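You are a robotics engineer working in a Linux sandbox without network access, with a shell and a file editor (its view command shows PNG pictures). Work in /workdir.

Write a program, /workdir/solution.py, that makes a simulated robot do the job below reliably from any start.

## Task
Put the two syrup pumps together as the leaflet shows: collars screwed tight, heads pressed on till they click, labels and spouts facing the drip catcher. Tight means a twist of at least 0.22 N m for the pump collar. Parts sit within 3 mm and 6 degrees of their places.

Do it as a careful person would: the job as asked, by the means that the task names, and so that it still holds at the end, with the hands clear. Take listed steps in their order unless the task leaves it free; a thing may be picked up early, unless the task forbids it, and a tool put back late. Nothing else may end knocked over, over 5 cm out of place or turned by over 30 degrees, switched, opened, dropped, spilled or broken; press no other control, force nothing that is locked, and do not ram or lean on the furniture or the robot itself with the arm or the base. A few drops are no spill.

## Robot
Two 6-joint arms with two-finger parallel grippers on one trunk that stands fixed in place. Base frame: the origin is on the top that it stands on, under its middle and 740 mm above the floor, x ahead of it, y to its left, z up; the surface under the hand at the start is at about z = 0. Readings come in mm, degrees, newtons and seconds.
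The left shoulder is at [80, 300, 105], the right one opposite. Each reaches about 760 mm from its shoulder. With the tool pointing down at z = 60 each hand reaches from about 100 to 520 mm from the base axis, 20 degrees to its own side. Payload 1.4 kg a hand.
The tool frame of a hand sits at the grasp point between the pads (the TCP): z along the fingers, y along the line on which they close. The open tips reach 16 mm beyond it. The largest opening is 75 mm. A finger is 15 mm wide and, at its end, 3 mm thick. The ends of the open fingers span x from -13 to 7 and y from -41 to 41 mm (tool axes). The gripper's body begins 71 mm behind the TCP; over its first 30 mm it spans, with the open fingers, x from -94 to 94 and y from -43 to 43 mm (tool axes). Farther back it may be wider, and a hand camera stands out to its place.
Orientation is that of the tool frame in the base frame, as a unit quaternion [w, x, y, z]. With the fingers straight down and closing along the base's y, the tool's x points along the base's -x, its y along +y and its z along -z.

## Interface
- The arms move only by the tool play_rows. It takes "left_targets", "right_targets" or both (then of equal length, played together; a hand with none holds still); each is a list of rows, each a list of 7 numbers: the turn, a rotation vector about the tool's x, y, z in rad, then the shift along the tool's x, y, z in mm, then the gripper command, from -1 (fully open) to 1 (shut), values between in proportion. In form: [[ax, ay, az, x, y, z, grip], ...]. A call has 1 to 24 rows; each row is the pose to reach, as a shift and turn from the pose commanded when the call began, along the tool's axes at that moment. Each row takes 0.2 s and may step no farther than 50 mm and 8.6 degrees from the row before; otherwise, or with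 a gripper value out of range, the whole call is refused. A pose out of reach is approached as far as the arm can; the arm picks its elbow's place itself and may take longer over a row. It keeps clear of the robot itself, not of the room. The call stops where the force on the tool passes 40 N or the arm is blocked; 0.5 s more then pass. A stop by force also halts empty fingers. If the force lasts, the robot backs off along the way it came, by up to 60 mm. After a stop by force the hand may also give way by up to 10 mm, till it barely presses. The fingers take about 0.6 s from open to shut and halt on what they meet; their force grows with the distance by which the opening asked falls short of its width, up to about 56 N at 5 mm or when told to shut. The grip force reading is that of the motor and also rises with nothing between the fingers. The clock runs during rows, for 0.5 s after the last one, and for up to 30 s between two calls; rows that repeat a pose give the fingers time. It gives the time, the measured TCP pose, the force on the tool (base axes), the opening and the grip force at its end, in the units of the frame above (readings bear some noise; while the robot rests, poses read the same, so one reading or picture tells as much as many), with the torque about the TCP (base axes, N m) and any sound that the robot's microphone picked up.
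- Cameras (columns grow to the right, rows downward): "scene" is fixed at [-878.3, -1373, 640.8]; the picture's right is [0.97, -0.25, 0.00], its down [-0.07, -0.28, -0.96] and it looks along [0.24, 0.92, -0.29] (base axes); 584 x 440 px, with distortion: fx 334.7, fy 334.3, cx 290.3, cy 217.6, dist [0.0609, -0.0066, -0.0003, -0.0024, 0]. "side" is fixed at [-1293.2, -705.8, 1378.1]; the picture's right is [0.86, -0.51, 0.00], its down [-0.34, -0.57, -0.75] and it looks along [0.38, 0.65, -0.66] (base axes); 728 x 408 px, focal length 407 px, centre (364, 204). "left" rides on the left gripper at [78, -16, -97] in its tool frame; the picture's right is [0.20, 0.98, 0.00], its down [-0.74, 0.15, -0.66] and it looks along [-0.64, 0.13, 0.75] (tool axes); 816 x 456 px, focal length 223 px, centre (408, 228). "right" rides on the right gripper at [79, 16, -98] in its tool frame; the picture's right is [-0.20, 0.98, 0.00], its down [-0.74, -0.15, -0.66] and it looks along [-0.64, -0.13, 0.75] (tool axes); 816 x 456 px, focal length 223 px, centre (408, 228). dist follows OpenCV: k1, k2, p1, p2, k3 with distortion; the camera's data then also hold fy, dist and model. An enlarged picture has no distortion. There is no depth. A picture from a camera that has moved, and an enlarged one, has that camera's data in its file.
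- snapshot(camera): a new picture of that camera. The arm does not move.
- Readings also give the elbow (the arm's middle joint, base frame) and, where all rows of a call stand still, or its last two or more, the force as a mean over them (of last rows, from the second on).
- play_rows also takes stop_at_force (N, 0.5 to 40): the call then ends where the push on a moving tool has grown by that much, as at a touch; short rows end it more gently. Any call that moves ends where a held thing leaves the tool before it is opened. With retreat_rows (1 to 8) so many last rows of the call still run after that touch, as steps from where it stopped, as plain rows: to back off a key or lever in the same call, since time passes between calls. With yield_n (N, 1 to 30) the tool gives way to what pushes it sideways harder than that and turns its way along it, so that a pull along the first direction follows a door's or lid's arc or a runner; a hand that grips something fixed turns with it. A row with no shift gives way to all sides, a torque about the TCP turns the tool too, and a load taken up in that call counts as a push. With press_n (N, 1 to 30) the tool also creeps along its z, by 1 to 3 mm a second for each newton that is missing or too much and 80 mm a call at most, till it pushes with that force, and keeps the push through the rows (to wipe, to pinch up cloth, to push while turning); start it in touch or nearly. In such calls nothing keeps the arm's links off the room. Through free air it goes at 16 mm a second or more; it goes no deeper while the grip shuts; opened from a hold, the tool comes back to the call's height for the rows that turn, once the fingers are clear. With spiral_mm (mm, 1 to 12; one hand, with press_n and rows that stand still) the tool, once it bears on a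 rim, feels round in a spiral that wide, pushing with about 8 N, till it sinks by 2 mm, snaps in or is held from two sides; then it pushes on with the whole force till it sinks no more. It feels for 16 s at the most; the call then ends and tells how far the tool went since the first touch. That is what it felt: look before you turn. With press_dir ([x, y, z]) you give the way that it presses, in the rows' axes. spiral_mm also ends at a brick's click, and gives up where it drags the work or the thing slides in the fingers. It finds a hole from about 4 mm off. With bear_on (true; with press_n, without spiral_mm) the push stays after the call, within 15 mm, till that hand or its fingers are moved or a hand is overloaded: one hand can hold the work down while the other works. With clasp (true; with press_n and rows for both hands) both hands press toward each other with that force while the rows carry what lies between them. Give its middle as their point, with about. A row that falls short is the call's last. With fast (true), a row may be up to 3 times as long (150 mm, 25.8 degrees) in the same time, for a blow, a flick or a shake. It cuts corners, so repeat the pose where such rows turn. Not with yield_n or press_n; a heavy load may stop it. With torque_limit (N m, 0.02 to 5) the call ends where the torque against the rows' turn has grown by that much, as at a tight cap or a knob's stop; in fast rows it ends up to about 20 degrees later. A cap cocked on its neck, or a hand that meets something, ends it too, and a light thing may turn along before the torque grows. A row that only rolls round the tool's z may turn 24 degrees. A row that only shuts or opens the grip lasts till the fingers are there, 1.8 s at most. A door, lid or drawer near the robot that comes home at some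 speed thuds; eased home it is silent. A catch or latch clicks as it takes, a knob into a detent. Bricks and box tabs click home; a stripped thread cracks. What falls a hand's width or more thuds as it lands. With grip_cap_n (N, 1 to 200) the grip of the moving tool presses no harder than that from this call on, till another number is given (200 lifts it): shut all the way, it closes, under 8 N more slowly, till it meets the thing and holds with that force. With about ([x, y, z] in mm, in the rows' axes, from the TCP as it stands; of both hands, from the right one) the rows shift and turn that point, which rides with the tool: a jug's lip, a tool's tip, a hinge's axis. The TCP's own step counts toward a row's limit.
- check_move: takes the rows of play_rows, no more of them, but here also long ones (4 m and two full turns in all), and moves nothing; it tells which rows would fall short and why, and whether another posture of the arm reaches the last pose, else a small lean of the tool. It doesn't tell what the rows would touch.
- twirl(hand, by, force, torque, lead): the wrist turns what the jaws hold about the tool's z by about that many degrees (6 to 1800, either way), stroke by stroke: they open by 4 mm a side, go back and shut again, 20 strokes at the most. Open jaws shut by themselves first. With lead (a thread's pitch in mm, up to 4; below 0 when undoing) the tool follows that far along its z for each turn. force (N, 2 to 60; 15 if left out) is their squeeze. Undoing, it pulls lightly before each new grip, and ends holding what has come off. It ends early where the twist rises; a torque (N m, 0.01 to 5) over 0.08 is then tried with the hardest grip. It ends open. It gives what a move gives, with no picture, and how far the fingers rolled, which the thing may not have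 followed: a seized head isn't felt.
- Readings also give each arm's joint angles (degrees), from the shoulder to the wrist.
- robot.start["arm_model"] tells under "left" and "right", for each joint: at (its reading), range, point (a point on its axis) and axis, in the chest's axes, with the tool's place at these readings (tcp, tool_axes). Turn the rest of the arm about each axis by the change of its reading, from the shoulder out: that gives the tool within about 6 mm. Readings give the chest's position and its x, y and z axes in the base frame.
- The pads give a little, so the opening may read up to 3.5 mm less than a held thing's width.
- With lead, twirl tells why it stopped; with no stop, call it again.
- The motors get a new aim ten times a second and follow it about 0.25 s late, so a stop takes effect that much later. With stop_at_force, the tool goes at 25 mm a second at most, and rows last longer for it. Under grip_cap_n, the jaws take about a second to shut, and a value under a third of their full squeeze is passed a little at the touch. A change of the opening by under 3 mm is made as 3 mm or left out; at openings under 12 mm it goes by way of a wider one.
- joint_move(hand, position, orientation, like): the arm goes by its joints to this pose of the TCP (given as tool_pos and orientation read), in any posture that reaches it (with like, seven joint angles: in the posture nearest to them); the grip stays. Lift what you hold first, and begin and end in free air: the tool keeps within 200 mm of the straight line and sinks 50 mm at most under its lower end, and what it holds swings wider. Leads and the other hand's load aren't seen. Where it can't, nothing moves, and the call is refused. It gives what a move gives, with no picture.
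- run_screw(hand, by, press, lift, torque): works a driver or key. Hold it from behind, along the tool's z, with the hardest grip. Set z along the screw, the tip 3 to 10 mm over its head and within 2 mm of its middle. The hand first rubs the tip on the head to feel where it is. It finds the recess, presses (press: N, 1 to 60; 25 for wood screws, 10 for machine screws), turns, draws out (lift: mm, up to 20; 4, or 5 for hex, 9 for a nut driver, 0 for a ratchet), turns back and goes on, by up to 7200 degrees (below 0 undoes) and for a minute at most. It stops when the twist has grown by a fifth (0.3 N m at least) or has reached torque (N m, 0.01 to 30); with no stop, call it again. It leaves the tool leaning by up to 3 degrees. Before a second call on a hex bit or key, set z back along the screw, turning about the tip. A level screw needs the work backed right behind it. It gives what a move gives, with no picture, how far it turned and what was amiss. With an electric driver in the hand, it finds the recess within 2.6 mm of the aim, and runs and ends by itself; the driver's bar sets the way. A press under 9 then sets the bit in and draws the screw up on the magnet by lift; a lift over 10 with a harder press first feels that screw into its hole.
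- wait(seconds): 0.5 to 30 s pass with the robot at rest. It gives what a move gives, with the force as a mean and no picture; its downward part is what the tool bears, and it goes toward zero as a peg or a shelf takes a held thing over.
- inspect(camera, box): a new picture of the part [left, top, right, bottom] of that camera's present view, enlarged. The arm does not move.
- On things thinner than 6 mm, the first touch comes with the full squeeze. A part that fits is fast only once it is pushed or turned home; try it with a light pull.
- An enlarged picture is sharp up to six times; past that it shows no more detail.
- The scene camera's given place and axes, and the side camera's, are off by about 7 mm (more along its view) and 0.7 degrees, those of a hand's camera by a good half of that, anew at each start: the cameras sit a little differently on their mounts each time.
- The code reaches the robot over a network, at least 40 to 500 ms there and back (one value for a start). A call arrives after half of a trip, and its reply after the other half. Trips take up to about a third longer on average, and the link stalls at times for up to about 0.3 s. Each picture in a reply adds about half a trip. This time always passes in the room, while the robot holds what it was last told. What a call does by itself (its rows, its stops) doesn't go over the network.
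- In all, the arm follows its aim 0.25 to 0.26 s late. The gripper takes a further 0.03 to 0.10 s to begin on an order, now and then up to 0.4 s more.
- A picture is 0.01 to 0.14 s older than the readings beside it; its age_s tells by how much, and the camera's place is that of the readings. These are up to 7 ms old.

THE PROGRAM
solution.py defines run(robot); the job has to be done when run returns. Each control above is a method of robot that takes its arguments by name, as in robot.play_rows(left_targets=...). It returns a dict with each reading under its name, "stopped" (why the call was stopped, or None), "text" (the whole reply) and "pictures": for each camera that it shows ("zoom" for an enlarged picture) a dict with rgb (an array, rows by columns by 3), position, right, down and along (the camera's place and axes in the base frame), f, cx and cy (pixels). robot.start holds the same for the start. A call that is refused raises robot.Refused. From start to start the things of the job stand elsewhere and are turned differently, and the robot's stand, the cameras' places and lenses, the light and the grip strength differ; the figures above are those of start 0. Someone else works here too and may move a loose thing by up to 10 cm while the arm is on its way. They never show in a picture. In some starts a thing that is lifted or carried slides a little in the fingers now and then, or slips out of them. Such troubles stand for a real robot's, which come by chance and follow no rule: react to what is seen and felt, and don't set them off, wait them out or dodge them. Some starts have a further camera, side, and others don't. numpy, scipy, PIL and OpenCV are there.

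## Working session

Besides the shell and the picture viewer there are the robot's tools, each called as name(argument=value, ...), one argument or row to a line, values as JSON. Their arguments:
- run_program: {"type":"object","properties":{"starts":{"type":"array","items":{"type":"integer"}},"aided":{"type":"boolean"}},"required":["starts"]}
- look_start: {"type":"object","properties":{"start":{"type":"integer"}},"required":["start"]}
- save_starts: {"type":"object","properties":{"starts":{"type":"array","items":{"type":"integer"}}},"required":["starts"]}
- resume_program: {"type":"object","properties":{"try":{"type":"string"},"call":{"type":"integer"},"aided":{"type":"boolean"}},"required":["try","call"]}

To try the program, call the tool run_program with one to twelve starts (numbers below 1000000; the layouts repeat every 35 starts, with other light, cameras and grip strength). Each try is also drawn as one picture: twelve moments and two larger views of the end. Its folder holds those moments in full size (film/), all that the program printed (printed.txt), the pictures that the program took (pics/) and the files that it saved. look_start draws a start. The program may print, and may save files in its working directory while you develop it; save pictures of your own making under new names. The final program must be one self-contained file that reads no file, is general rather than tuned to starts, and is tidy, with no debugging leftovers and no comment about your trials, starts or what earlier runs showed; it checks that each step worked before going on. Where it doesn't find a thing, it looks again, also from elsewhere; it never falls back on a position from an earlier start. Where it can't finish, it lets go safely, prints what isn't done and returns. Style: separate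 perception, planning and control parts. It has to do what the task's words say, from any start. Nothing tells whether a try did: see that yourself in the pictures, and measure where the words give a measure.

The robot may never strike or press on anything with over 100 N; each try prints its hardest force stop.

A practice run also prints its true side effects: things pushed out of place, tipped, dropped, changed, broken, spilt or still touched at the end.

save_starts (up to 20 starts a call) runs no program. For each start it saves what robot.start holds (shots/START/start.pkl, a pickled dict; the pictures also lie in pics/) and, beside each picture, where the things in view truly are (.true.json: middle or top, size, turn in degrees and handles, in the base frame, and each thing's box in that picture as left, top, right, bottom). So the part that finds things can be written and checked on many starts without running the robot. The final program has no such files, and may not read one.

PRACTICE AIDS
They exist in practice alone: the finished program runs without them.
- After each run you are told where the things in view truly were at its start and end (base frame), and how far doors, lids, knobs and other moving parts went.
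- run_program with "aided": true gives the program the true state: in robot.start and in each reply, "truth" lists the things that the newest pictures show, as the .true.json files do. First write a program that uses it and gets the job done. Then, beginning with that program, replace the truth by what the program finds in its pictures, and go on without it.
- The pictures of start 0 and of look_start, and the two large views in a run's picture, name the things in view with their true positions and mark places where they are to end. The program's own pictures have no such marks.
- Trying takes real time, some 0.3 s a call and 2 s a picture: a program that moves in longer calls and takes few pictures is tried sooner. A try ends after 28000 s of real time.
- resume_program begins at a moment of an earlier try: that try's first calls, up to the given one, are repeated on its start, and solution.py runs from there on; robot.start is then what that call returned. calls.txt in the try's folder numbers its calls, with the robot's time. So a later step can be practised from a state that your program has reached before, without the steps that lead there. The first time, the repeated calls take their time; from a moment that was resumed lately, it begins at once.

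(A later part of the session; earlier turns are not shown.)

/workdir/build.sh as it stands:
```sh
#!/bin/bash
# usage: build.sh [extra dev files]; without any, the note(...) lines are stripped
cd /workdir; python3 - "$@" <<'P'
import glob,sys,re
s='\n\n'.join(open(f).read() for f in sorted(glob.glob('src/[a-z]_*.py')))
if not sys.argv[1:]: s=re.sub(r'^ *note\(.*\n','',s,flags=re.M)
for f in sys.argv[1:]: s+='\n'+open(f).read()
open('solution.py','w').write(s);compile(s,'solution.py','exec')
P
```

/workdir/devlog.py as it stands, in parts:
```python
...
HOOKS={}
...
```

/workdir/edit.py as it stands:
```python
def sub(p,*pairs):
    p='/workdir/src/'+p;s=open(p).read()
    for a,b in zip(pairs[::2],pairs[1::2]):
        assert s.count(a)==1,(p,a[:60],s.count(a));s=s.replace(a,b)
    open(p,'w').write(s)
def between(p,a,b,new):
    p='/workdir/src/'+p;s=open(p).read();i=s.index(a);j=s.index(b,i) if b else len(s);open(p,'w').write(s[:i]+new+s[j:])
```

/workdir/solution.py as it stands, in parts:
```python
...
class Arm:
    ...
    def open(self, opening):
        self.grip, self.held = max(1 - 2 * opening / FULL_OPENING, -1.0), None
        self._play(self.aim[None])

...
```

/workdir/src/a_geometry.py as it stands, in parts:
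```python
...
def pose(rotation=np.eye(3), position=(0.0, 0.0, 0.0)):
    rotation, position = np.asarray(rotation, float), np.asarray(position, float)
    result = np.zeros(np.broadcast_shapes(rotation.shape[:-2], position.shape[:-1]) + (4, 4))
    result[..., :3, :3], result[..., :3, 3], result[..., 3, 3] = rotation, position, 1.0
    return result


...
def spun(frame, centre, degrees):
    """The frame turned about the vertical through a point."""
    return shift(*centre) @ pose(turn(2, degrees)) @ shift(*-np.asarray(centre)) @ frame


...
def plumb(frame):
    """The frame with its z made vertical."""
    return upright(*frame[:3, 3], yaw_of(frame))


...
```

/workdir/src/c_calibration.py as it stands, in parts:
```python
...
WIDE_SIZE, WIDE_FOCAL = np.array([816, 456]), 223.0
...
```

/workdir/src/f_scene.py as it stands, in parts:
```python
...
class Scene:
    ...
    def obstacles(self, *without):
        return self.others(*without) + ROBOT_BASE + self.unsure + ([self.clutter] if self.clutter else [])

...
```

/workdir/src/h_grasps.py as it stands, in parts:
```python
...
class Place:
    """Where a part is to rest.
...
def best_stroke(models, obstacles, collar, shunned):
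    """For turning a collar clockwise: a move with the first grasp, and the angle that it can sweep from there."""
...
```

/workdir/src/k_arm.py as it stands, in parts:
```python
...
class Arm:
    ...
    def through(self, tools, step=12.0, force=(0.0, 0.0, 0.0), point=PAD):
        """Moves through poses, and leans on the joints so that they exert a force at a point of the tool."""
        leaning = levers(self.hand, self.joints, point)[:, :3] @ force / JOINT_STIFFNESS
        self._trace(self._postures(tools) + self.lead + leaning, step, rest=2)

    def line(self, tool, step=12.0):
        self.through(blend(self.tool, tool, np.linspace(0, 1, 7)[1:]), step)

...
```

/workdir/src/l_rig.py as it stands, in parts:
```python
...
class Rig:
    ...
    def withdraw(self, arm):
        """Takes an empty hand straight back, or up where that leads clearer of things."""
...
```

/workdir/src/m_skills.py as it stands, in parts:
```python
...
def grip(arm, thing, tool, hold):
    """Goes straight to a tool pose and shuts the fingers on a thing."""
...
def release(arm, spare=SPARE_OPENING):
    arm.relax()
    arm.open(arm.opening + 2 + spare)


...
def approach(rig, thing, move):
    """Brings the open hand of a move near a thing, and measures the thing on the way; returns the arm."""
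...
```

```bash
cd /workdir && cat src/n_fitting.py src/o_job.py
```

```text
# ======================================================================================
# Control: fitting, screwing and pressing
# ======================================================================================

THREAD_PITCH, COLLAR_TIGHT, TIGHT_TWIST, HEAD_HOME = 4.0, 123.8, 0.36, 176.5


@dataclass(frozen=True)
class Fitting:
    """How a part goes down onto its seat; heights are those of the part's foot in the seat's frame.

    It first meets the seat at entry, is let go at release and comes to rest at rest. It counts as in
    when it has come within slack of release. Its point at the height guide has to be steered best,
    toward the top of the last of the parts in over.
    """
    entry: float
    release: float
    rest: float
    slack: float
    over: tuple = ()
    guide: float = 0.0
    spare: float = SPARE_OPENING
    clicks: bool = False

    def place(self, seat):
        return Place(seat @ shift(z=self.rest), self.release - self.rest, self.entry + 14 - self.rest, True, self.spare)


def trial_offsets(toward):
    """Sideways offsets to try in turn, first along the camera's line of sight, where pictures tell least."""
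    ahead = unit(toward * (1, 1, 0))
    steps = [(0, 0), (0, 0), (2.2, 0), (-2.2, 0), (4.4, 0), (-4.4, 0), (0, 1.8), (0, -1.8)]
    return [along * ahead + across * np.cross(UP, ahead) for along, across in steps]


def find_stand(rig, arm, stand):
    """Measures the stand below the held part; where that hides it, the hand steps aside for the picture."""
    fits = [rig.measure(arm, stand, 2.0)]
    start, aside = arm.tool, unit(np.cross(UP, stand.middle - arm.eye))
    for offset in (aside * side * way + UP * rise for way, rise in ((65, 10), (90, 40)) for side in (1, -1)):
        space, way = rig.space(arm), blend(start, moved(start, offset), np.linspace(0.2, 1, 5))
        room = min(space.clearance(arm.joints[None])[0] - 1, 6)
        if not fits[-1].shown and space.clearance(space.postures(way)).min() > room:
            arm.line(way[-1])
            fits.append(rig.measure(arm, stand, 2.0))
            arm.line(start)
    if not fits[-1].shown and any(fit.refuted for fit in fits):
        raise Mislaid(stand, "the stand isn't where it was")


def press_home(arm, seat):
    """Presses the held head straight down, harder and harder; tells whether it clicked."""
    tool, point = seat @ inverse(arm.load), apply(arm.load, (0, 0, 10))
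    for force in range(4, 37, 2):
        if arm.clicked:
            arm.line(seat @ shift(z=HEAD_HOME) @ inverse(arm.load), 6.0)
            break
        arm.through(arm.level_with(tool)[None], 6.0, (0, 0, -force), point)
        note('  press %.0f at %s strain %s' % (force, difference(arm.held.pose, seat), arm.force()))
    return arm.clicked


def sink(arm, seat, fitting):
    """Lowers the held part from above its seat, wiggling it where it sticks; tells whether it went in."""
    thing, guide = arm.held, apply(arm.load, (0, 0, fitting.guide))
    foot = fitting.release - 3 * (fitting.release == fitting.rest)
    tool = seat @ shift(z=foot) @ inverse(arm.load)
    left, before = arm.lower(tool, steered=fitting.entry + 1 - foot, point=guide), np.inf
    while thing.pose[2, 3] - seat[2, 3] > fitting.release + fitting.slack:
        if before - left < 2.5:
            return False
        arm.wiggle()
        left, before = arm.lower(tool, 4.5, point=guide), left
    return True


def insert(rig, arm, goal, locate_seat, fitting):
    """Brings the held part onto the seat that locate_seat measures; returns the seat, turned as the goal is."""
    thing = arm.held
    for offset in trial_offsets(thing.middle - arm.eye):
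        for gap in (12.0, 7.0):
            rig.measure_held(arm)
            seat = moved(upright(*locate_seat(arm)[:3, 3], yaw_of(goal)), offset)
            arm.settle(seat @ shift(z=fitting.entry + gap) @ inverse(arm.load), 0.8, apply(arm.load, (0, 0, fitting.guide)))
        note('over %s %s' % (thing.kind, difference(thing.pose, seat)))
        arm.clicked = False
        if sink(arm, seat, fitting) and (not fitting.clicks or press_home(arm, seat)):
            note('in %s %s' % (thing.kind, difference(thing.pose, seat)))
            return seat
        note('blocked %s %s' % (thing.kind, difference(thing.pose, seat)))
        arm.relax()
        arm.line(seat @ shift(z=fitting.entry + 13 + 12 * fitting.clicks) @ inverse(arm.load), 6.0)
    raise Setback(f"the {thing.kind} doesn't go in")


def turn_collar(arm, first, axis, angle, free_angle, twists):
    """One clockwise stroke from a tool pose; returns the angle turned and whether the collar has got tight.

    It goes in small steps beyond free_angle. twists gathers the torques, whose median is the running friction.
    """
    turned, rise = 0.0, 0.0
    while turned < angle and rise < TIGHT_TWIST:
        turned = min(turned + (9 if turned < free_angle and rise < 0.1 else 3 if rise < 0.2 else 1.5), angle)
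        arm.through(spun(first, axis, -turned)[None], force=(0, 0, -3))
        rise = arm.twist - min(np.median(twists), 0.2)
        twists.append(arm.twist)
        note('  turn %.1f got %.1f strain %s T %.2f rise %.2f' % (turned, -difference(arm.tool, first)[2], arm.force(), arm.twist, rise))
    return turned, rise >= TIGHT_TWIST


def screw(rig, collar, jar, shunned):
    """Turns a collar clockwise, stroke by stroke, till the torque rises as at the end of its thread."""
    plan = best_stroke(rig.models, rig.scene.obstacles(collar), collar, shunned)
    if plan is None:
        raise Setback("there is no room to turn the collar")
    (move, angle), twists = plan, [0.08] * 3
    shunned.append(move)
    note('stroke %s tilt %.0f angle %.0f' % (move.hand, lean_of(move.grasp.pose @ pose(TOOL_DOWN)), angle))
    arm = approach(rig, collar, move)
    rig.measure(arm, jar, 1.5)
    for _ in range(int(1100 / angle) + 1):
        first, axis = plumb(collar.pose) @ move.grasp.pose, collar.pose[:3, 3]
        grip(arm, collar, first, move.grasp.hold)
        free_angle = (axis[2] - jar.pose[2, 3] - COLLAR_TIGHT - 1.5) / THREAD_PITCH * 360
        turned, tight = turn_collar(arm, first, axis, angle, free_angle, twists)
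        release(arm)
        if tight:
            return rig.withdraw(arm)
        arm.through(np.array([spun(first, axis, -back) for back in np.linspace(turned, 0, 12)]), 16.0)
        rig.measure(arm, collar, 1.5, 2.0, 1.0)
    raise Setback("the collar doesn't get tight")
# ======================================================================================
# The job
# ======================================================================================

ATTEMPTS = 9
FITTINGS = {
    "jar": Fitting(entry=40, release=0, rest=0, slack=5),
    "barrel": Fitting(entry=134, release=35, rest=16.3, slack=12, over=("jar",), guide=60),
    "spring": Fitting(entry=149, release=137, rest=81.3, slack=5, over=("jar", "barrel"), spare=10),
    "plunger": Fitting(entry=149, release=114.2, rest=114.2, slack=12, over=("jar", "barrel")),
    "collar": Fitting(entry=189, release=129, rest=129, slack=5, over=("jar", "barrel", "plunger"), guide=27),
    "head": Fitting(entry=189, release=185, rest=185, slack=3, over=("jar", "collar", "plunger"), clicks=True),
}
CATCHER_OFFSET = 19.0


@dataclass
class Pump:
    """One pump: its jar's kind, that jar's socket on the stand, and the parts fitted so far with their heights."""
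    jar: str
    socket: np.ndarray
    parts: dict = field(default_factory=dict)
    heights: dict = field(default_factory=dict)
    clicked: bool = False

    def kind(self, role):
        return self.jar if role == "jar" else role

    def add(self, role, thing, seat, height):
        thing.pose, thing.fitted = seat @ shift(z=height), True
        self.parts[role], self.heights[role] = thing, height

    def remove(self, role):
        self.parts.pop(role).fitted = False


class Job:
    """The steps of the leaflet. Each one can be taken up again after a setback, and ends with a check."""

    def __init__(self, robot):
        self.rig = Rig(robot)
        self.scene, self.shunned, self.attempt = self.rig.scene, [], 0
        self.pumps = [Pump(jar, shift(x, SOCKET_Y, STAND_FLOOR)) for jar, x in zip(JARS, (-SOCKET_X, SOCKET_X))]

    def steps(self):
        steps = [("look over the table", self.rig.survey), ("put the drip catcher in its tray", self.fit_catcher)]
        for role, pump in itertools.product(FITTINGS, self.pumps):
            steps.append((f"fit the {pump.kind(role)}" + f" of the {pump.jar}" * (role != "jar"), partial(self.fit, pump, role)))
            if role == "collar":
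                steps.append((f"tighten the collar of the {pump.jar}", partial(self.tighten, pump)))
        steps += [(f"set the head of the {pump.jar} right", partial(self.set_head, pump)) for pump in self.pumps]
        return steps + [("take the hands clear", self.park)]

    def run(self):
        steps = self.steps()
        while steps and self.persist(steps[0][1]):
            steps.pop(0)
        if steps:
            self.persist(self.park)
            print("Not done: " + "; ".join(name for name, _ in steps) + ".")
        else:
            print("Both pumps are assembled.")

    def persist(self, step):
        """Tries a step till it works, and sets things in order after each setback; tells whether it worked."""
        self.shunned, mislaid = [], []
        for attempt in range(ATTEMPTS):
            self.attempt = attempt
            try:
                if attempt:
                    self.free_hands()
                while mislaid:
                    self.rig.search_around(mislaid.pop())
                step()
                return True
            except Setback as setback:
                print(f"Setback: {setback}.")
                note('SETBACK %s' % setback + _tb.format_exc()[-700:])
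                if isinstance(setback, Mislaid) and not setback.thing.fitted:
                    mislaid.append(setback.thing)
        return False

    def free_hands(self):
        for arm in sorted(self.rig.arms.values(), key=lambda arm: arm.held is not None):
            if arm.held and not arm.held.fitted:
                put_aside(self.rig, self.rig.free_arm(arm.hand))
            elif arm.grip > 0:
                release(arm)
            self.rig.withdraw(arm)

    def park(self):
        self.free_hands()
        for arm in self.rig.arms.values():
            self.rig.park(arm)

    def loose(self, kind):
        """The things of a kind that aren't fitted yet; the table is searched again if none is known."""
        for searched in range(2):
            things = [thing for thing in self.scene.of(kind) if not thing.fitted]
            if things:
                return things
            if not searched:
                self.rig.search_everywhere(4)
        raise Setback(f"no {kind} can be found")

    @property
    def stand(self):
        return self.loose("stand")[0]

    def fit_catcher(self):
        """Lays the catcher on the tray's rim, where the fingers have room, and pushes it till it drops in."""
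        stand, catcher = self.stand, (self.scene.of("catcher") or self.loose("catcher"))[0]
        for _ in range(4):
            local = Body(catcher.shape, inverse(stand.pose) @ catcher.pose)
            x, y = local.middle[:2] - (0, TRAY_Y)
            note('catcher at %.1f %.1f top %.1f yaw %.1f' % (x, y, local.bounds[1][2], yaw_of(local.pose)))
            if abs(x) < 4 and abs(y) < 4 and local.bounds[1][2] < STAND_FLOOR + CATCHER_TOP + 3.2:
                catcher.fitted = True
                return
            if abs(x) > 12 or not -30 < y < 4 or abs(wrap(yaw_of(local.pose), 180)) > 12 or catcher.is_tumbled:
                self.lay_catcher(stand, catcher)
                continue
            heading, (half, gap) = ((90 * np.sign(x), (80, abs(x))) if abs(x) > 2.5 and y > -5 else (0, (27, abs(y))))
            way = shift(0, TRAY_Y, TRAY_RIM + 3) @ pose(turn(2, heading)) @ shift(y=-half - gap - SHOVE_GAP)
            shove(self.rig, catcher, stand, way, gap + SHOVE_GAP - 5)
            self.rig.confirm(stand, 1.0, 1.0)
            for guess in (shift(0, TRAY_Y, STAND_FLOOR), local.pose):
                catcher.pose = stand.pose @ guess
                if self.rig.confirm(catcher, 3.0, 2.0, 2.5).shown:
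                    break
            else:
                raise Mislaid(catcher, "the catcher isn't in its tray")
        raise Setback("the catcher doesn't drop into its tray")

    def lay_catcher(self, stand, catcher):
        on_rim = shift(0, TRAY_Y - CATCHER_OFFSET, TRAY_RIM)
        arm, goal = bring(self.rig, catcher, Place(plumb(stand.pose @ on_rim), final=True, spare=9), self.shunned)
        on_rim = inverse(plumb(stand.pose)) @ goal
        for gap in (20, 10):
            self.rig.measure_held(arm)
            find_stand(self.rig, arm, stand)
            goal = plumb(stand.pose) @ on_rim
            arm.settle(moved(goal, UP * gap) @ inverse(arm.load))
        arm.lower(moved(goal, UP * -3) @ inverse(arm.load), 1.5, steered=5)
        release(arm, 9)
        catcher.pose = goal
        self.rig.withdraw(arm)

    def seat(self, pump):
        """The frame at the foot of a pump, as far as it is known."""
        socket = self.stand.pose @ pump.socket
        return upright(*(pump.parts["jar"].pose if pump.parts else socket)[:3, 3], yaw_of(socket))

    def locate(self, pump, roles, arm):
        """The frame at the foot of a pump, with its axis through the top of the last of some parts as an arm sees it."""
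        if not roles:
            find_stand(self.rig, arm, self.stand)
        seat, spread, fits = self.seat(pump), 2.0, []
        for role in roles:
            part, height = pump.parts[role], pump.heights[role]
            part.pose = upright(*seat[:2, 3], seat[2, 3] + height, yaw_of(part.pose))
            fits.append(self.rig.measure(arm, part, spread, 2.0, 0.7))
            if fits[-1].shown:
                top = apply(part.pose, UP * part.shape.high[2])
                seat, spread = upright(*top - UP * (part.shape.high[2] + height), yaw_of(seat)), 0.7
        if fits and all(fit.refuted for fit in fits):
            raise Mislaid(self.stand, f"the {pump.jar} isn't where it was")
        return seat

    def fit(self, pump, role):
        in_doubt = role in pump.parts
        if not in_doubt:
            self.place(pump, role)
        self.check(pump, role, in_doubt)

    def place(self, pump, role):
        """Fetches a part and puts it onto its seat. One that slips right over its seat may have fallen into it."""
        fitting, seat = FITTINGS[role], self.seat(pump)
        things = sorted(self.loose(pump.kind(role)), key=lambda thing: norm(thing.middle - seat[:3, 3]))
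        thing = things[self.attempt // 3 % len(things)]
        arm, goal = bring(self.rig, thing, fitting.place(seat), self.shunned)
        try:
            seat = insert(self.rig, arm, goal, partial(self.locate, pump, fitting.over), fitting)
        except Mislaid as setback:
            if setback.thing is thing:
                pump.add(role, thing, seat, fitting.rest)
            raise
        pump.clicked = fitting.clicks
        release(arm, fitting.spare)
        pump.add(role, thing, seat, HEAD_HOME if pump.clicked else fitting.rest)
        self.rig.withdraw(arm)

    def check(self, pump, role, in_doubt):
        """Makes sure that a part rests on its seat; one that doesn't counts as loose again."""
        thing, fitting, seat = pump.parts[role], FITTINGS[role], self.seat(pump)
        if role == "spring":
            return self.check_spring(pump, in_doubt)
        fit = self.rig.confirm(thing, 1.5, 3.0, 1.5)
        error = difference(thing.pose, seat @ shift(z=pump.heights[role]))
        note('rests %s %s' % (thing.kind, error))
        if not fit.shown and (in_doubt or fit.refuted):
            pump.remove(role)
            raise Mislaid(thing, f"the {thing.kind} isn't on its seat")
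        if norm(error[3:5]) > 6 or error[5] > max(fitting.slack, 5) and role != "head":
            pump.remove(role)
            raise Setback(f"the {thing.kind} hasn't gone all the way in")
        if role == "jar":
            self.check_label(pump)

    def check_spring(self, pump, in_doubt):
        """Looks down the barrel's bore for the spring."""
        barrel, spring = pump.parts["barrel"], pump.parts["spring"]
        for _ in range(3):
            arm = self.rig.look_at(apply(self.seat(pump), UP * 152), [], distance=130.0, elevations=(84, 90))
            if arm:
                self.locate(pump, ("barrel",), arm)
                in_doubt = bore_is_empty(barrel, self.rig.close_up(arm, barrel.points, 10.0))
            if not in_doubt:
                return
        pump.remove("spring")
        raise Mislaid(spring, "the spring isn't in its barrel")

    def check_label(self, pump):
        jar = pump.parts["jar"]
        jar.label_known = False
        self.rig.read_label(jar)
        if abs(wrap(yaw_of(jar.pose) - yaw_of(self.stand.pose))) > 45:
            pump.remove("jar")
            raise Setback(f"the label of the {jar.kind} doesn't face the catcher")

    def tighten(self, pump):
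        collar, jar = pump.parts["collar"], pump.parts["jar"]
        screw(self.rig, collar, jar, self.shunned)
        self.rig.confirm(collar, 1.0, 3.0, 1.0)
        self.rig.confirm(jar, 1.0)
        pump.heights["collar"] = collar.pose[2, 3] - jar.pose[2, 3]
        note('tight at %.1f' % pump.heights["collar"])
        if pump.heights["collar"] > COLLAR_TIGHT + 2:
            raise Setback("the collar binds before the end of its thread")

    def set_head(self, pump):
        """Sees to it that a head has clicked and that its spout points at the catcher."""
        head = pump.parts["head"]
        for _ in range(3):
            if not self.rig.confirm(head, 1.5, 3.0, 1.0).shown:
                raise Setback("the head can't be seen")
            seat = upright(*head.pose[:2, 3], self.seat(pump)[2, 3], yaw_of(self.stand.pose))
            note('head %s' % difference(head.pose, seat))
            if pump.clicked and abs(wrap(yaw_of(head.pose) - yaw_of(seat))) < 3:
                return
            move = Planner(self.scene, self.rig.models, head).nudge(upright(*head.pose[:3, 3], yaw_of(seat)), self.shunned)
            if move is None:
                raise Setback("there is no room to take hold of the head")
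            self.shunned.append(move)
            arm = take(self.rig, head, move)
            self.rig.measure_held(arm)
            arm.settle(upright(*head.pose[:3, 3], yaw_of(seat)) @ inverse(arm.load), 0.6)
            if not pump.clicked:
                arm.clicked = False
                pump.clicked = press_home(arm, seat)
            release(arm)
            self.rig.withdraw(arm)
        raise Setback("the head doesn't click and face the catcher")


def run(robot):
    Job(robot).run()
```

```bash
cd /workdir && ./build.sh && cp solution.py /tmp/final.py && ./build.sh devlog.py && cat > unused.py <<'P'
import ast,re,collections,sys
src=open('/tmp/final.py').read(); tree=ast.parse(src)
words=collections.Counter(re.findall(r'[A-Za-z_]\w*',src))
loads=collections.Counter()
for n in ast.walk(tree):
    if isinstance(n,ast.Name) and isinstance(n.ctx,ast.Load): loads[n.id]+=1
    if isinstance(n,ast.Attribute) and isinstance(n.ctx,ast.Load): loads[n.attr]+=1
for n in ast.walk(tree):
    if isinstance(n,(ast.FunctionDef,ast.ClassDef)) and not loads[n.name] and not n.name.startswith('__'): print('unused def',n.name,n.lineno)
    if isinstance(n,(ast.Import,ast.ImportFrom)):
        for a in n.names:
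            if not loads[(a.asname or a.name).split('.')[0]]: print('unused import',a.name)
    if isinstance(n,ast.Attribute) and isinstance(n.ctx,ast.Store) and not loads[n.attr]: print('unused attr',n.attr,n.lineno)
    if isinstance(n,ast.ClassDef):
        for b in n.body:
            if isinstance(b,ast.AnnAssign) and not loads[b.target.id]: print('unused field',b.target.id)
for n in tree.body:
    if isinstance(n,ast.Assign):
        for t in ast.walk(n):
            if isinstance(t,ast.Name) and isinstance(t.ctx,ast.Store) and not loads[t.id]: print('unused global',t.id,n.lineno)
for f in ast.walk(tree):
    if isinstance(f,ast.FunctionDef):
        st={x.id for x in ast.walk(f) if isinstance(x,ast.Name) and isinstance(x.ctx,ast.Store)}|{a.arg for a in f.args.args}
        ld={x.id for x in ast.walk(f) if isinstance(x,ast.Name) and isinstance(x.ctx,ast.Load)}
        for v in st-ld-{'_','self'}: print('unused local',f.name,v,f.lineno)
print(max(len(l) for l in src.splitlines()), sum(len(l)>130 for l in src.splitlines()), len(src.splitlines()))
P
python3 unused.py; grep -n "_tb\|note(\|open(\|import " /tmp/final.py | grep -v "arm.open\|giver.open"; grep -h SOUND runs/027_*/notes.txt | sed 's/.*SOUND//' | sort | uniq -c; grep -h "tight at" runs/027_*/notes.txt | awk '{print $5}' | tr '\n' ' '; echo; for s in 105 108 111; do grep -B4 -m1 "rise 0.[3-9][0-9]" runs/027_start$s/notes.txt | cut -c1-110; done
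```

```text
unused local __init__ total 994
133 2 2946
12:import itertools
13:from contextlib import suppress
14:from dataclasses import dataclass, field, replace
15:from functools import cached_property, lru_cache, partial
17:import cv2
18:import numpy as np
19:from scipy import ndimage
20:from scipy.sparse.csgraph import dijkstra
21:from scipy.spatial.transform import Rotation
2139:    def open(self, opening):
     24  heard: snap
123.2 123.0 123.1 123.1 123.0 123.6 123.0 123.0 123.4 123.2 122.7 123.7 123.6 123.5 123.6 123.4 123.7 123.1 123.1 123.1 123.2 123.3 123.3 122.8 
867 t1328   turn 3.0 got 2.8 strain [-0.2 -0.2 -2.8] T 0.05 rise -0.03
868 t1329   turn 6.0 got 5.9 strain [ 0.2 -0.1 -3.2] T 0.07 rise -0.01
869 t1331   turn 9.0 got 8.2 strain [ 0.1 -0.2 -3.3] T 0.11 rise 0.03
870 t1332   turn 12.0 got 10.9 strain [ 0.1 -0.3 -3.5] T 0.27 rise 0.19
871 t1333   turn 15.0 got 13.3 strain [-0.3 -0.3 -3.2] T 0.52 rise 0.44
781 t1258   turn 87.0 got 86.3 strain [ 0.2 -0.9 -4. ] T 0.11 rise 0.04
782 t1260   turn 90.0 got 89.1 strain [-0.1 -0.6 -3.2] T 0.11 rise 0.04
783 t1261   turn 93.0 got 91.9 strain [-0.1 -0.8 -3.2] T 0.19 rise 0.12
784 t1263   turn 96.0 got 94.0 strain [-0.1 -1.4 -3.3] T 0.34 rise 0.27
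785 t1264   turn 97.5 got 95.4 strain [ 0.1 -1.8 -3. ] T 0.44 rise 0.36
799 t1326   turn 12.0 got 10.8 strain [-0.1 -0.1 -3.4] T 0.29 rise 0.21
800 t1328   turn 13.5 got 12.1 strain [-0.1 -0.  -3.4] T 0.32 rise 0.24
801 t1329   turn 15.0 got 13.8 strain [ 0.1 -0.1 -3.3] T 0.30 rise 0.22
802 t1331   turn 16.5 got 14.8 strain [-0.1 -0.2 -3.5] T 0.37 rise 0.29
803 t1332   turn 18.0 got 16.1 strain [-0.1 -0.3 -3.5] T 0.49 rise 0.41
```

```bash
cd /workdir && sed -n 1,60p /tmp/final.py; grep -n "#" /tmp/final.py | grep -v "# ====" | cut -c1-150
```

```text
"""Assembles the two syrup pumps of the leaflet with a two-armed robot.

Parts of this file:
  geometry     poses, arm kinematics and the shapes of the parts
  perception   self-calibration, finding the parts, measuring their poses
  planning     clearance checks, paths, grasps and ways to bring a part to its place
  control      arm motions and the skills that pick, fit, screw and press
  job          the steps of the leaflet in their order, each one checked

Lengths are in mm, angles in degrees, forces in N. A pose is a 4 x 4 matrix in the base frame.
"""
import itertools
from contextlib import suppress
from dataclasses import dataclass, field, replace
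from functools import cached_property, lru_cache, partial

import cv2
import numpy as np
from scipy import ndimage
from scipy.sparse.csgraph import dijkstra
from scipy.spatial.transform import Rotation

# ======================================================================================
# Geometry: poses and kinematics
# ======================================================================================

HANDS = ("left", "right")
SIDE = {"left": 1, "right": -1}
OTHER = {"left": "right", "right": "left"}
UP = np.array([0.0, 0.0, 1.0])
TOOL_DOWN = np.diag([-1.0, 1.0, -1.0])
JOINT_LOW = np.array([-148.0, -88.0, 2.0, -88.0, 2.0, -118.0])
JOINT_HIGH = np.array([173.0, 118.0, 175.0, 88.0, 178.0, 118.0])
SHOULDER_OFFSET, UPPER_ARM, FOREARM, WRIST_DROP = 20.0, 264.0, (245.0, 60.0), 74.0
WRIST_TO_TCP = np.array([-44.0, 0.0, -166.3])
JOINT_STIFFNESS = np.array([1.4, 1.4, 1.4, 0.175, 0.175, 0.175])
JOINT_STICKING = np.array([0.25, 0.4, 0.5, 0.55, 0.3, 0.25])
FULL_OPENING = 75.0


def turn(axis, degrees):
    """Rotation matrices about the x (0), y (1) or z (2) axis."""
    angle = np.radians(np.asarray(degrees, float))
    i, j = (axis + 1) % 3, (axis + 2) % 3
    rotation = np.zeros(angle.shape + (3, 3))
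    rotation[..., axis, axis] = 1.0
    rotation[..., i, i] = rotation[..., j, j] = np.cos(angle)
    rotation[..., j, i] = np.sin(angle)
    rotation[..., i, j] = -np.sin(angle)
    return rotation


def pose(rotation=np.eye(3), position=(0.0, 0.0, 0.0)):
    rotation, position = np.asarray(rotation, float), np.asarray(position, float)
    result = np.zeros(np.broadcast_shapes(rotation.shape[:-2], position.shape[:-1]) + (4, 4))
    result[..., :3, :3], result[..., :3, 3], result[..., 3, 3] = rotation, position, 1.0
    return result


def shift(x=0.0, y=0.0, z=0.0):
24:# Geometry: poses and kinematics
207:# Geometry: shapes
503:# Perception: pictures and self-calibration
743:# Perception: measuring a pose by the edges in pictures
905:# Perception: finding things by their colours
1106:# Perception: the things on the table
1374:# Planning: clearance and paths
1551:# Planning: grasps, ways to a part's place, and places to look from
1955:# Control: moving an arm and taking pictures
2162:# Control: both arms among the things
2371:# Control: picking, placing and pushing
2559:# Control: fitting, screwing and pressing
2686:# The job
```

```bash
cd /workdir; sed -n 985,1010p /tmp/final.py; awk 'length>130 {print NR": "$0}' /tmp/final.py; grep -l "crack" runs/*/notes.txt runs/*/printed.txt 2>/dev/null | head; grep -h " turn " runs/02[5-7]_*/notes.txt | awk '{for(i=1;i<=NF;i++) if($i=="T") print $(i+1)}' | sort -n | tail -8 | tr '\n' ' '
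```

```text
                     ramp(red, 0.12, 0.25) * ramp(-red, -0.9, -0.7) * ramp(-yellow, -0.9, -0.65),
                     ramp(yellow, 0.5, 0.8) * ramp(-red, -0.6, -0.4),
                     ramp(cv2.GaussianBlur(detail, (0, 0), 1.2), 0.04, 0.14) * ramp(-yellow, -0.25, -0.1) * (1 - blue)],
                    -1).astype(np.float32)


class Evidence:
    """The colours that several views agree on, at each cell and level over a part of the table."""

    def __init__(self, views, hidden=(), area=WORK_AREA):
        self.corner, self.size = area[0], ((area[1] - area[0]) / CELL).astype(int)
        self.cells = cells = np.moveaxis(np.indices(self.size), 0, -1) * CELL + self.corner
        self.taken = np.zeros(self.size, np.uint8)
        sums = np.zeros((len(LEVELS), *self.size, 9), np.float32)
        for view in views:
            free = np.float32(~(robot_mask(view) | covered(view, hidden, 2)))[..., None]
            shares = np.concatenate([colour_shares(view) * free, free], -1)
            slant = np.hypot(norm(cells - view.eye[:2]), view.eye[2])
            ahead = (cells - view.eye[:2]) @ view.camera[:2, 2] + (40 - view.eye[2]) * view.camera[2, 2] > 60
            weight = np.float32(ahead * np.minimum(1, 400 / slant) ** 3 * np.minimum(1, view.eye[2] / slant / 0.6))
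            lens = np.array([[view.focal, 0, view.centre[0]], [0, view.focal, view.centre[1]], [0, 0, 1]])
            for level, total in zip(LEVELS, sums):
                plane = np.column_stack([(0, CELL, 0), (CELL, 0, 0), np.append(self.corner, level) - view.eye])
                total += weight[..., None] * cv2.warpPerspective(
                    shares, lens @ view.camera[:3, :3].T @ plane, tuple(map(int, self.size[::-1])),
                    flags=cv2.INTER_LINEAR | cv2.WARP_INVERSE_MAP)
1826:                             ways.append((cost + totals[first, second], replace(giving, place=Place(frame, rise=0.0), onward=taking)))
2130:         offsets = np.column_stack([0 * angles, 0 * angles, 0.4 * np.sin(1.5 * angles), np.cos(angles), np.sin(angles), 0 * angles])
0.50 0.51 0.51 0.51 0.52 0.53 0.53 0.62 
```

```bash
cd /workdir && cat src/c_calibration.py | sed -n 120,240p; grep -n "for _, thing in chosen" -B12 -A6 src/*.py | cut -d- -f3- | cut -c1-140
```

```text
def find_lines(view):
    """For each long straight edge: the normal of its plane through the camera, and its length."""
    found = cv2.createLineSegmentDetector().detect(cv2.cvtColor(view.rgb, cv2.COLOR_RGB2GRAY))[0]
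    ends = np.zeros((0, 2, 2)) if found is None else found.reshape(-1, 2, 2)
    middle = ends.mean(1).astype(int)
    ends = ends[~covered(view, view.own_hand(), 8)[middle[:, 1], middle[:, 0]]]
    normals = np.cross(view.rays(ends[:, 0]), view.rays(ends[:, 1]))
    long = norm(normals) > 0.08
    return unit(normals[long]), norm(normals[long])


def match_features(first, second):
    """Pairs of rays that show the same feature and agree on one relative camera pose."""
    if min(len(first[0]), len(second[0])) < 20:
        return None
    likeness = first[1] @ second[1].T
    rows, best = np.arange(len(likeness)), likeness.argmax(1)
    top, mutual = likeness[rows, best], likeness.argmax(0)[best] == rows
    likeness[rows, best] = 0
    distinct = mutual & (1 - top < 0.64 * (1 - likeness.max(1)))
    a, b = first[0][distinct], second[0][best[distinct]]
    if len(a) < 14:
        return None
    _, agree = cv2.findEssentialMat(a[:, :2] / a[:, 2:], b[:, :2] / b[:, 2:], np.eye(3),
                                    cv2.USAC_ACCURATE, 0.999, 2.0 / WIDE_FOCAL)
    if agree is None or agree.sum() < 12:
        return None
    return a[agree.ravel() > 0], b[agree.ravel() > 0]


class Calibration:
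    """Fits both arm models to features shared by wide views and to the room's upright edges."""
    VIEW_SPREAD = np.array([0.04, 0.04, 0.05, 0.2, 0.2, 0.2])
    RAY_NOISE = 0.6 / WIDE_FOCAL

    def __init__(self):
        self.models = {hand: ArmModel(hand) for hand in HANDS}
        self.views, self.features, self.lines, self.pairs = [], [], [], []

    def add(self, view):
        features = find_features(view)
        for index, earlier in enumerate(self.features):
            rays = match_features(earlier, features)
            if rays:
                self.pairs.append((index, len(self.views), *rays))
        self.views.append(view)
        self.features.append(features)
        self.lines.append(find_lines(view))

    def _cameras(self, values):
        cameras = np.zeros((len(self.views), 4, 4))
        for hand, own in zip(HANDS, values[:60].reshape(2, 30)):
            mine = [k for k, view in enumerate(self.views) if view.hand == hand]
            cameras[mine] = ArmModel(hand, own).camera(np.array([self.views[k].joints for k in mine]),
                                                       np.array([self.views[k].play for k in mine]))
        slack = values[60:].reshape(-1, 6)
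        return pose(small_motion(slack)[:, :3, :3] @ cameras[:, :3, :3], cameras[:, :3, 3] + slack[:, 3:])

    def _epipolar_system(self, cameras, tolerance):
        """Normal equations of the matches for a small turn and shift of each camera."""
        hessian, gradient, misses = np.zeros((6 * len(cameras),) * 2), np.zeros(6 * len(cameras)), []
        for i, j, rays_i, rays_j in self.pairs:
            a, b = rays_i @ cameras[i, :3, :3].T, rays_j @ cameras[j, :3, :3].T
            base = cameras[j, :3, 3] - cameras[i, :3, 3]
            normal, across_a, across_b = np.cross(a, b), np.cross(b, base), np.cross(base, a)
            size = np.sqrt((across_a ** 2 + across_b ** 2).sum(1) + 25.0)[:, None]
            miss = normal @ base / size[:, 0]
            by_shift = (normal - miss[:, None] * (np.cross(across_a, b) + np.cross(a, across_b)) / size) / size
            rows = np.hstack([np.radians(np.cross(a, across_a)) / size, -by_shift,
                              np.radians(np.cross(b, across_b)) / size, by_shift])
            weight = 1 / (1 + (miss / tolerance) ** 2) ** 2 / self.RAY_NOISE ** 2
            index = np.r_[6 * i:6 * i + 6, 6 * j:6 * j + 6]
            hessian[np.ix_(index, index)] += rows.T @ (rows * weight[:, None])
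            gradient[index] += rows.T @ (miss * weight)
            misses.append(np.abs(miss))
        return hessian, gradient, np.concatenate(misses)

    def _add_plumb_lines(self, cameras, tolerance, hessian, gradient):
        for index, (normals, lengths) in enumerate(self.lines):
            turned = normals @ cameras[index, :3, :3].T
            rows, noise = np.radians(np.cross(turned, UP)), 0.0006 / np.minimum(lengths, 0.3)
            weight = 1 / (1 + (turned[:, 2] / np.maximum(noise, tolerance / 3)) ** 2) ** 2 / noise ** 2
            own = slice(6 * index, 6 * index + 3)
            hessian[own, own] += rows.T @ (rows * weight[:, None])
            gradient[own] += rows.T @ (turned[:, 2] * weight)

    def lower(self, hand, depth):
        """Takes one arm, with all its views, to stand lower by some depth."""
        self.models[hand].values[ArmModel.BASE.stop - 1] -= depth
        for view in self.views:
            if view.hand == hand:
                view.camera = moved(view.camera, (0, 0, -depth))

    def solve(self):
        """Updates the arm models and the views' cameras; returns the typical miss in pixels."""
        if not self.pairs:
            return np.inf
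        count = len(self.views)
        expected = np.concatenate([ArmModel.EXPECTED] * 2 + [np.zeros(6 * count)])
        spread = np.concatenate([ArmModel.SPREAD] * 2 + [self.VIEW_SPREAD] * count)
        values = expected.copy()
        for step in range(30):
            cameras = self._cameras(values)
            chain = np.column_stack([difference(self._cameras(values + 1e-3 * axis), cameras).ravel() / 1e-3
                                     for axis in np.eye(len(values))[:60]] + [np.eye(6 * count)])
            tolerance = max(0.1 * 0.7 ** step, 1.3 * self.RAY_NOISE)
            hessian, gradient, misses = self._epipolar_system(cameras, tolerance)
            if tolerance < 0.05:
                self._add_plumb_lines(cameras, max(0.1 * 0.85 ** step, tolerance), hessian, gradient)
            trust = (1.3 * self.RAY_NOISE / tolerance) ** 2
            values -= np.linalg.solve(trust * chain.T @ hessian @ chain + np.diag(spread ** -2),
                                      trust * chain.T @ gradient + (values - expected) / spread ** 2)
        for hand, own in zip(HANDS, values[:60].reshape(2, 30)):
            self.models[hand].values = own.copy()
        for view, camera in zip(self.views, self._cameras(values)):
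            view.camera, view.mount = camera, self.models[view.hand].mount()
        return float(np.median(misses) * WIDE_FOCAL)
                spin = share * (720 if guess.is_tumbled and kind in JARS else look.period)
                jitter = RANDOM.normal(size=6) * (0, 0, 3, 2, 2, 0) * attempt + (0, 0, spin, 0, 0, 0)
                pivot = guess.pose[:3, 3] if kind == "head" else guess.middle
                thing, support = self._refined(replace(guess, pose=displaced(guess.pose, pivot, jitter)), views, any_way_up)
                found.append((support + 0.6 * score, support, thing))
            chosen = self._best_apart(found, missing)
            sure = [thing for support, thing in chosen if support > 1]
            if kind == "leaflet" or (len(sure) == missing and kind not in JARS):
                break
            guesses = guesses[:1] if sure and kind in JARS else [
                (score, guess) for score, guess in guesses if score > 0.5 * guesses[0][0]
                and all(norm(guess.middle - thing.middle) > thing.shape.radius for thing in sure)]
src/f_scene.py:217:        for _, thing in chosen:
            note('found %s s%.2f lean %.0f at %s' % (kind, _, lean_of(thing.pose), thing.middle))
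            self._add(thing)
            evidence.explain(thing)

    def take_stock(self, kinds, views, area=WORK_AREA, any_way_up=False):
        """Searches the views for the things of some kinds that are missing."""
```

```bash
cd /workdir && python3 - <<'P'
from edit import *
sub('c_calibration.py',
 "hessian, gradient, misses = np.zeros((6 * len(cameras),) * 2), np.zeros(6 * len(cameras)), []","hessian, gradient = np.zeros((6 * len(cameras),) * 2), np.zeros(6 * len(cameras))",
 "            misses.append(np.abs(miss))\n        return hessian, gradient, np.concatenate(misses)","        return hessian, gradient",
 "Updates the arm models and the views' cameras; returns the typical miss in pixels.","Updates the arm models and the views' cameras.",
 "            return np.inf\n        count","            return\n        count",
 "hessian, gradient, misses = self._epi","hessian, gradient = self._epi",
 "        return float(np.median(misses) * WIDE_FOCAL)\n","")
sub('k_arm.py',
 "        offsets = np.column_stack([0 * angles, 0 * angles, 0.4 * np.sin(1.5 * angles), np.cos(angles), np.sin(angles), 0 * angles])\n",
 "        offsets = np.zeros((len(angles), 6))\n        offsets[:, 2:5] = np.column_stack([0.4 * np.sin(1.5 * angles), np.cos(angles), np.sin(angles)])\n")
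P
grep -n "ways.append((cost + totals" -B22 -A4 src/h_grasps.py; cat devlog.py res.sh
```

```text
255-            costs += np.where(space.clearance(postures[-1]).min(1) > PATH_MARGIN, station_costs(space, stations), np.inf)
256-        for k in np.argsort(costs)[:np.isfinite(costs).sum()]:
257-            giver = link_bodies(giving.hand, postures[0][k, 0])
258-            if Space(self.models[taking.hand], giver, FULL_OPENING).clearance(postures[1][k]).min() > PATH_MARGIN:
259-                return costs[k], frames[k]
260-        return np.inf, None
261-
262-    def _passing(self, shunned, places):
263-        """The cost and the move of the best way to one of some places on which the thing passes from hand to hand."""
264-        start, ways = self._start(lift_to_free(self.scene, self.thing)), []
265-        extra = np.array([grasp.cost for grasp in self.grasps])
266-        firsts = {hand: self.costs(start, hand) + extra + dislike(hand, self.frames, shunned) for hand in HANDS}
267-        for place in places:
268-            for taker, least in zip(HANDS, self._options(place)[0]):
269-                totals = firsts[OTHER[taker]][:, None] + least[self.families]
270-                pairs = np.argwhere(np.isfinite(totals) & (self.frames[:, :3, 2] @ self.frames[:, :3, 2].T < 0.2))
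271-                order = np.argsort(totals[tuple(pairs.T)] + RANDOM.uniform(0, 4, len(pairs)))
272-                for first, second in pairs[order[:250]]:
273-                    giving, taking = Move(OTHER[taker], self.grasps[first], start), Move(taker, self.grasps[second], place)
274-                    if can_share(self.thing.shape, giving, taking):
275-                        cost, frame = self._meeting(giving, taking)
276-                        if np.isfinite(cost):
277:                            ways.append((cost + totals[first, second], replace(giving, place=Place(frame, rise=0.0), onward=taking)))
278-            if ways:
279-                break
280-        return min(ways, key=lambda way: way[0], default=(np.inf, None))
281-

# ---------------------------------------------------------------- dev only
import pickle as _pk, time as _tm, traceback as _tb, base64 as _b64
np.set_printoptions(precision=1,suppress=True,linewidth=170)
_T=[0];_R=[None];_N=[]
class Logged:
    def __init__(s,robot,n=0):
        s._r=robot;s.start=robot.start;s.Refused=robot.Refused;s.log=[];s.n=n;s._rec('start',{},robot.start);_R[0]=s
    def _rec(s,name,kw,r):
        d={k:v for k,v in r.items() if k!='pictures'};d['pictures']={}
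        for c,p in r.get('pictures',{}).items():
            d['pictures'][c]={k:v for k,v in p.items() if k!='rgb'}
            cv2.imwrite(f'im{s.n:04d}{c}.png',p['rgb'][...,::-1])
        s.log.append((s.n,name,kw,d));s.n+=1;s.last=r;_T[0]=r.get('time',_T[0])
        for l in r.get('text','').split('\n'):
            if any(w in l.lower() for w in('sound','click','thud','crack','heard','microphone')): note('SOUND '+l[:150])
    def __getattr__(s,name):
        def call(**kw):
            r=getattr(s._r,name)(**kw);s._rec(name,kw,r);return r
        return call
    def save(s): _pk.dump(s.log,open('log.pkl','wb'));_pk.dump(_N,open('fits.pkl','wb'))
def _vd(v):
    n=[e[0] for e in _R[0].log if e[3]['pictures']][-1] if not hasattr(v,'n') else v.n
    return dict(n=n,hand=v.hand,focal=v.focal,centre=v.centre,joints=v.joints,play=v.play,opening=v.opening,camera=v.camera,mount=v.mount)
_view=Arm.view
def _numbered(self,box=None):
    v=_view(self,box);v.n=_R[0].n-1;return v
Arm.view=_numbered
def note(text,thing=None,fit=None,views=(),others=(),axes=None):
    R=_R[0]
    if R is None: return
    if fit is not None:
        d=difference(pose(fit.pose[:3,:3],apply(fit.pose,thing.shape.middle)),pose(thing.pose[:3,:3],thing.middle))
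        if axes is not None: d=np.r_[d[:3]@axes[:3,:3],d[3:]@axes[:3,:3]]
        _N.append(dict(text=text,kind=thing.kind,before=thing.pose.copy(),pose=fit.pose,support=fit.support,views=[_vd(v) for v in views],others=[(o.kind,o.pose.copy()) for o in others if hasattr(o,'kind')]))
        text='#%d %s %s s%.2f n%d d%s at %s'%(len(_N)-1,text,thing.kind,fit.support,fit.seen,d,fit.pose[:3,3])
    open('notes.txt','a').write('%d t%.0f %s\n'%(R.n-1,_T[0],text))
def checkpoint(job,name):
    rig=job.rig;S=rig.scene;T=S.things+S.lost
    st=dict(n=_R[0].n-1,models={h:m.values for h,m in rig.models.items()},things=[(t.kind,t.pose,t.fitted) for t in T],labels=[t.label_known for t in T],lost=len(S.lost),heights=np.int8(S.clutter.shape.heights),extent=S.extent,
        pumps=[({r:T.index(t) for r,t in p.parts.items()},p.heights,p.clicked) for p in job.pumps],
        arms={h:dict(joints=a.joints,opening=a.opening,hold=a.hold and a.hold.__dict__,grip=a.grip,play=a.play,aim=a.aim,lead=a.lead,load=a.load,held=T.index(a.held) if a.held else None) for h,a in rig.arms.items()},name=name)
    _pk.dump(st,open(f'state_{name}.pkl','wb'));note('CHECKPOINT %s'%name);_R[0].save()
def restore(job,st):
    rig=job.rig;S=rig.scene
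    for h,v in st['models'].items(): rig.models[h].values=v
    T=[Thing(SHAPES[k],p,k,f,l) for (k,p,f),l in zip(st['things'],st['labels'])];S.things,S.lost=T[:len(T)-st['lost']],T[len(T)-st['lost']:];S.clutter=Body(Relief(np.float64(st['heights']),2*CELL),shift(*WORK_AREA[0]));S.extent=st['extent']
    for p,(parts,heights,clicked) in zip(job.pumps,st['pumps']): p.parts,p.heights,p.clicked={r:T[i] for r,i in parts.items()},heights,clicked
    for h,d in st['arms'].items():
        a=rig.arms[h];a.grip,a.play,a.aim,a.lead,a.load=d['grip'],d['play'],d['aim'],d['lead'],d['load'];a.hold=d['hold'] and Hold(**d['hold']);a.held=None if d['held'] is None else T[d['held']]
HOOKS={}
def run(robot):
    st=_pk.loads(_b64.b64decode(STATE)) if 'STATE' in globals() else None
    R=Logged(robot,st['n'] if st else 0);job=Job(R);steps=job.steps();first=0
    if st: restore(job,st);first=st['name']+1
    def wrapped(k,name,f):
        def g():
            note('STEP %d %s'%(k,name));f();checkpoint(job,k)
            if k in HOOKS: HOOKS[k](job)
        return name,g
    job.steps=lambda:[wrapped(k,*s) for k,s in enumerate(steps)][first:globals().get('LAST',99)+1]
    try:
        if 'first' in HOOKS: HOOKS['first'](job)
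        job.run()
    except Exception as e:
        note(_tb.format_exc());print('CRASH',repr(e)[:200])
    finally:
        note('cpu %.0f'%_tm.process_time());R.save()
#!/bin/bash
# usage: res.sh run checkpoint [exp file]  -> builds solution.py that resumes there; prints the call number
cd /workdir; python3 - "$1" "$2" <<'P'
import sys,pickle,base64
b=open(f'runs/{sys.argv[1]}/state_{sys.argv[2]}.pkl','rb').read();open('/tmp/state.py','w').write('STATE=%r\n'%base64.b64encode(b).decode());print('call',pickle.loads(b)['n'])
P
./build.sh devlog.py /tmp/state.py $3
```

```bash
cd /workdir && export OMP_NUM_THREADS=1 && python3 - <<'P'
from edit import *
sub('h_grasps.py',
 "                            ways.append((cost + totals[first, second], replace(giving, place=Place(frame, rise=0.0), onward=taking)))\n",
 "                            move = replace(giving, place=Place(frame, rise=0.0), onward=taking)\n                            ways.append((cost + totals[first, second], move))\n")
P
cat > exp15.py <<'P'
# undo the collars slowly and log the torque
def _undo(job):
    rig=job.rig
    for pump in job.pumps:
        collar,jar=pump.parts['collar'],pump.parts['jar']
        move,angle=best_stroke(rig.models,rig.scene.obstacles(collar),collar,[])
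        arm=approach(rig,collar,move)
        first,axis=plumb(collar.pose)@move.grasp.pose,collar.pose[:3,3]
        arm.line(first,8.0)
        arm.through(np.array([spun(first,axis,-b) for b in np.linspace(0,44,8)]),16.0)
        start=spun(first,axis,-40)
        grip(arm,collar,start,move.grasp.hold)
        T=[]
        for a in np.arange(0.75,22,0.75):
            arm.through(spun(start,axis,a)[None]);T.append(arm.twist)
        print('undo',' '.join('%.2f'%t for t in T))
        release(arm);rig.withdraw(arm)
HOOKS['first']=_undo;LAST=13
P
./res.sh 027_start108 13 exp15.py
```

```text
call 1017
```

resume_program(
  try="027_start108",
  call=1017,
)

```text
start 108: the program ran to its end; ended at 1759 s after 94 calls; force stops 0; side effects: none; picture: runs/028_start108/film.png
truly, at the start (base frame, mm): syrup stand middle [376.0, -27.0, 24.0], turned -92.0 degrees; drip catcher middle [177.0, 72.0, 9.0], turned 178.0 degrees; brown sugar jar middle [164.0, 210.0, 67.0], turned -69.0 degrees; pump barrel middle [376.0, 260.0, 11.0], turned -21.0 degrees; honey jar middle [543.0, -102.0, 67.0], turned -50.0 degrees; pump barrel middle [125.0, -129.0, 11.0], turned 166.0 degrees; pump plunger middle [307.0, -231.0, 46.0], turned -85.0 degrees; pump collar middle [424.0, 123.0, 16.0], turned -90.0 degrees; pump head middle [182.0, 334.0, 14.0], turned 121.0 degrees; pump collar middle [453.0, -173.0, 16.0], turned 172.0 degrees; pump head middle [183.0, -246.0, 14.0], turned -93.0 degrees; parts drainer middle [310.0, -259.0, 24.0], turned -85.0 degrees; parts drainer middle [295.0, 230.0, 24.0], turned -90.0 degrees; leaflet middle [604.0, 180.0, 133.0], turned -90.0 degrees; rice box cover middle [413.0, -550.0, 18.0], turned -90.0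 degrees; long divider middle [281.0, -550.0, 24.0], turned -90.0 degrees
truly, at the end (base frame, mm): syrup stand middle [376.0, -27.0, 24.0], turned -92.0 degrees; drip catcher middle [344.0, -26.0, 17.0], turned -92.0 degrees; brown sugar jar middle [407.0, 18.0, 75.0], turned -90.0 degrees; pump barrel middle [407.0, 18.0, 91.0], turned 23.0 degrees; pump plunger middle [408.0, 18.0, 160.0], turned -175.0 degrees; honey jar middle [405.0, -74.0, 75.0], turned -90.0 degrees; pump barrel middle [405.0, -74.0, 91.0], turned 95.0 degrees; pump plunger middle [405.0, -74.0, 160.0], turned -48.0 degrees; pump collar middle [407.0, 18.0, 147.0], turned 130.0 degrees; pump head middle [182.0, 334.0, 14.0], turned 121.0 degrees; pump collar middle [405.0, -74.0, 147.0], turned -43.0 degrees; pump head middle [183.0, -246.0, 14.0], turned -93.0 degrees; parts drainer middle [310.0, -259.0, 24.0], turned -84.0 degrees; leaflet middle [604.0, 180.0, 133.0], turned -90.0 degrees; parts drainer middle [295.0, 230.0, 24.0], turned -90.0 degrees; teapot lid middle [795.0, -38.0, 16.0], turned -180.0 degrees
undo -0.06 -0.06 -0.02 -0.16 -0.26 -0.27 -0.24 -0.19 -0.18 -0.14 -0.12 -0.11 -0.07 -0.05 -0.06 -0.08 -0.05 -0.03 -0.04 -0.05 -0.10 -0.05 -0.11 -0.02 -0.06 0.00 -0.06 -0.08 -0.04
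undo -0.06 -0.02 -0.02 -0.05 -0.20 -0.25 -0.28 -0.22 -0.22 -0.18 -0.12 -0.13 -0.09 -0.11 -0.06 -0.05 -0.06 -0.04 -0.04 -0.05 -0.11 -0.03 -0.08 -0.05 0.00 -0.04 -0.03 -0.08 -0.06
Both pumps are assembled.
```

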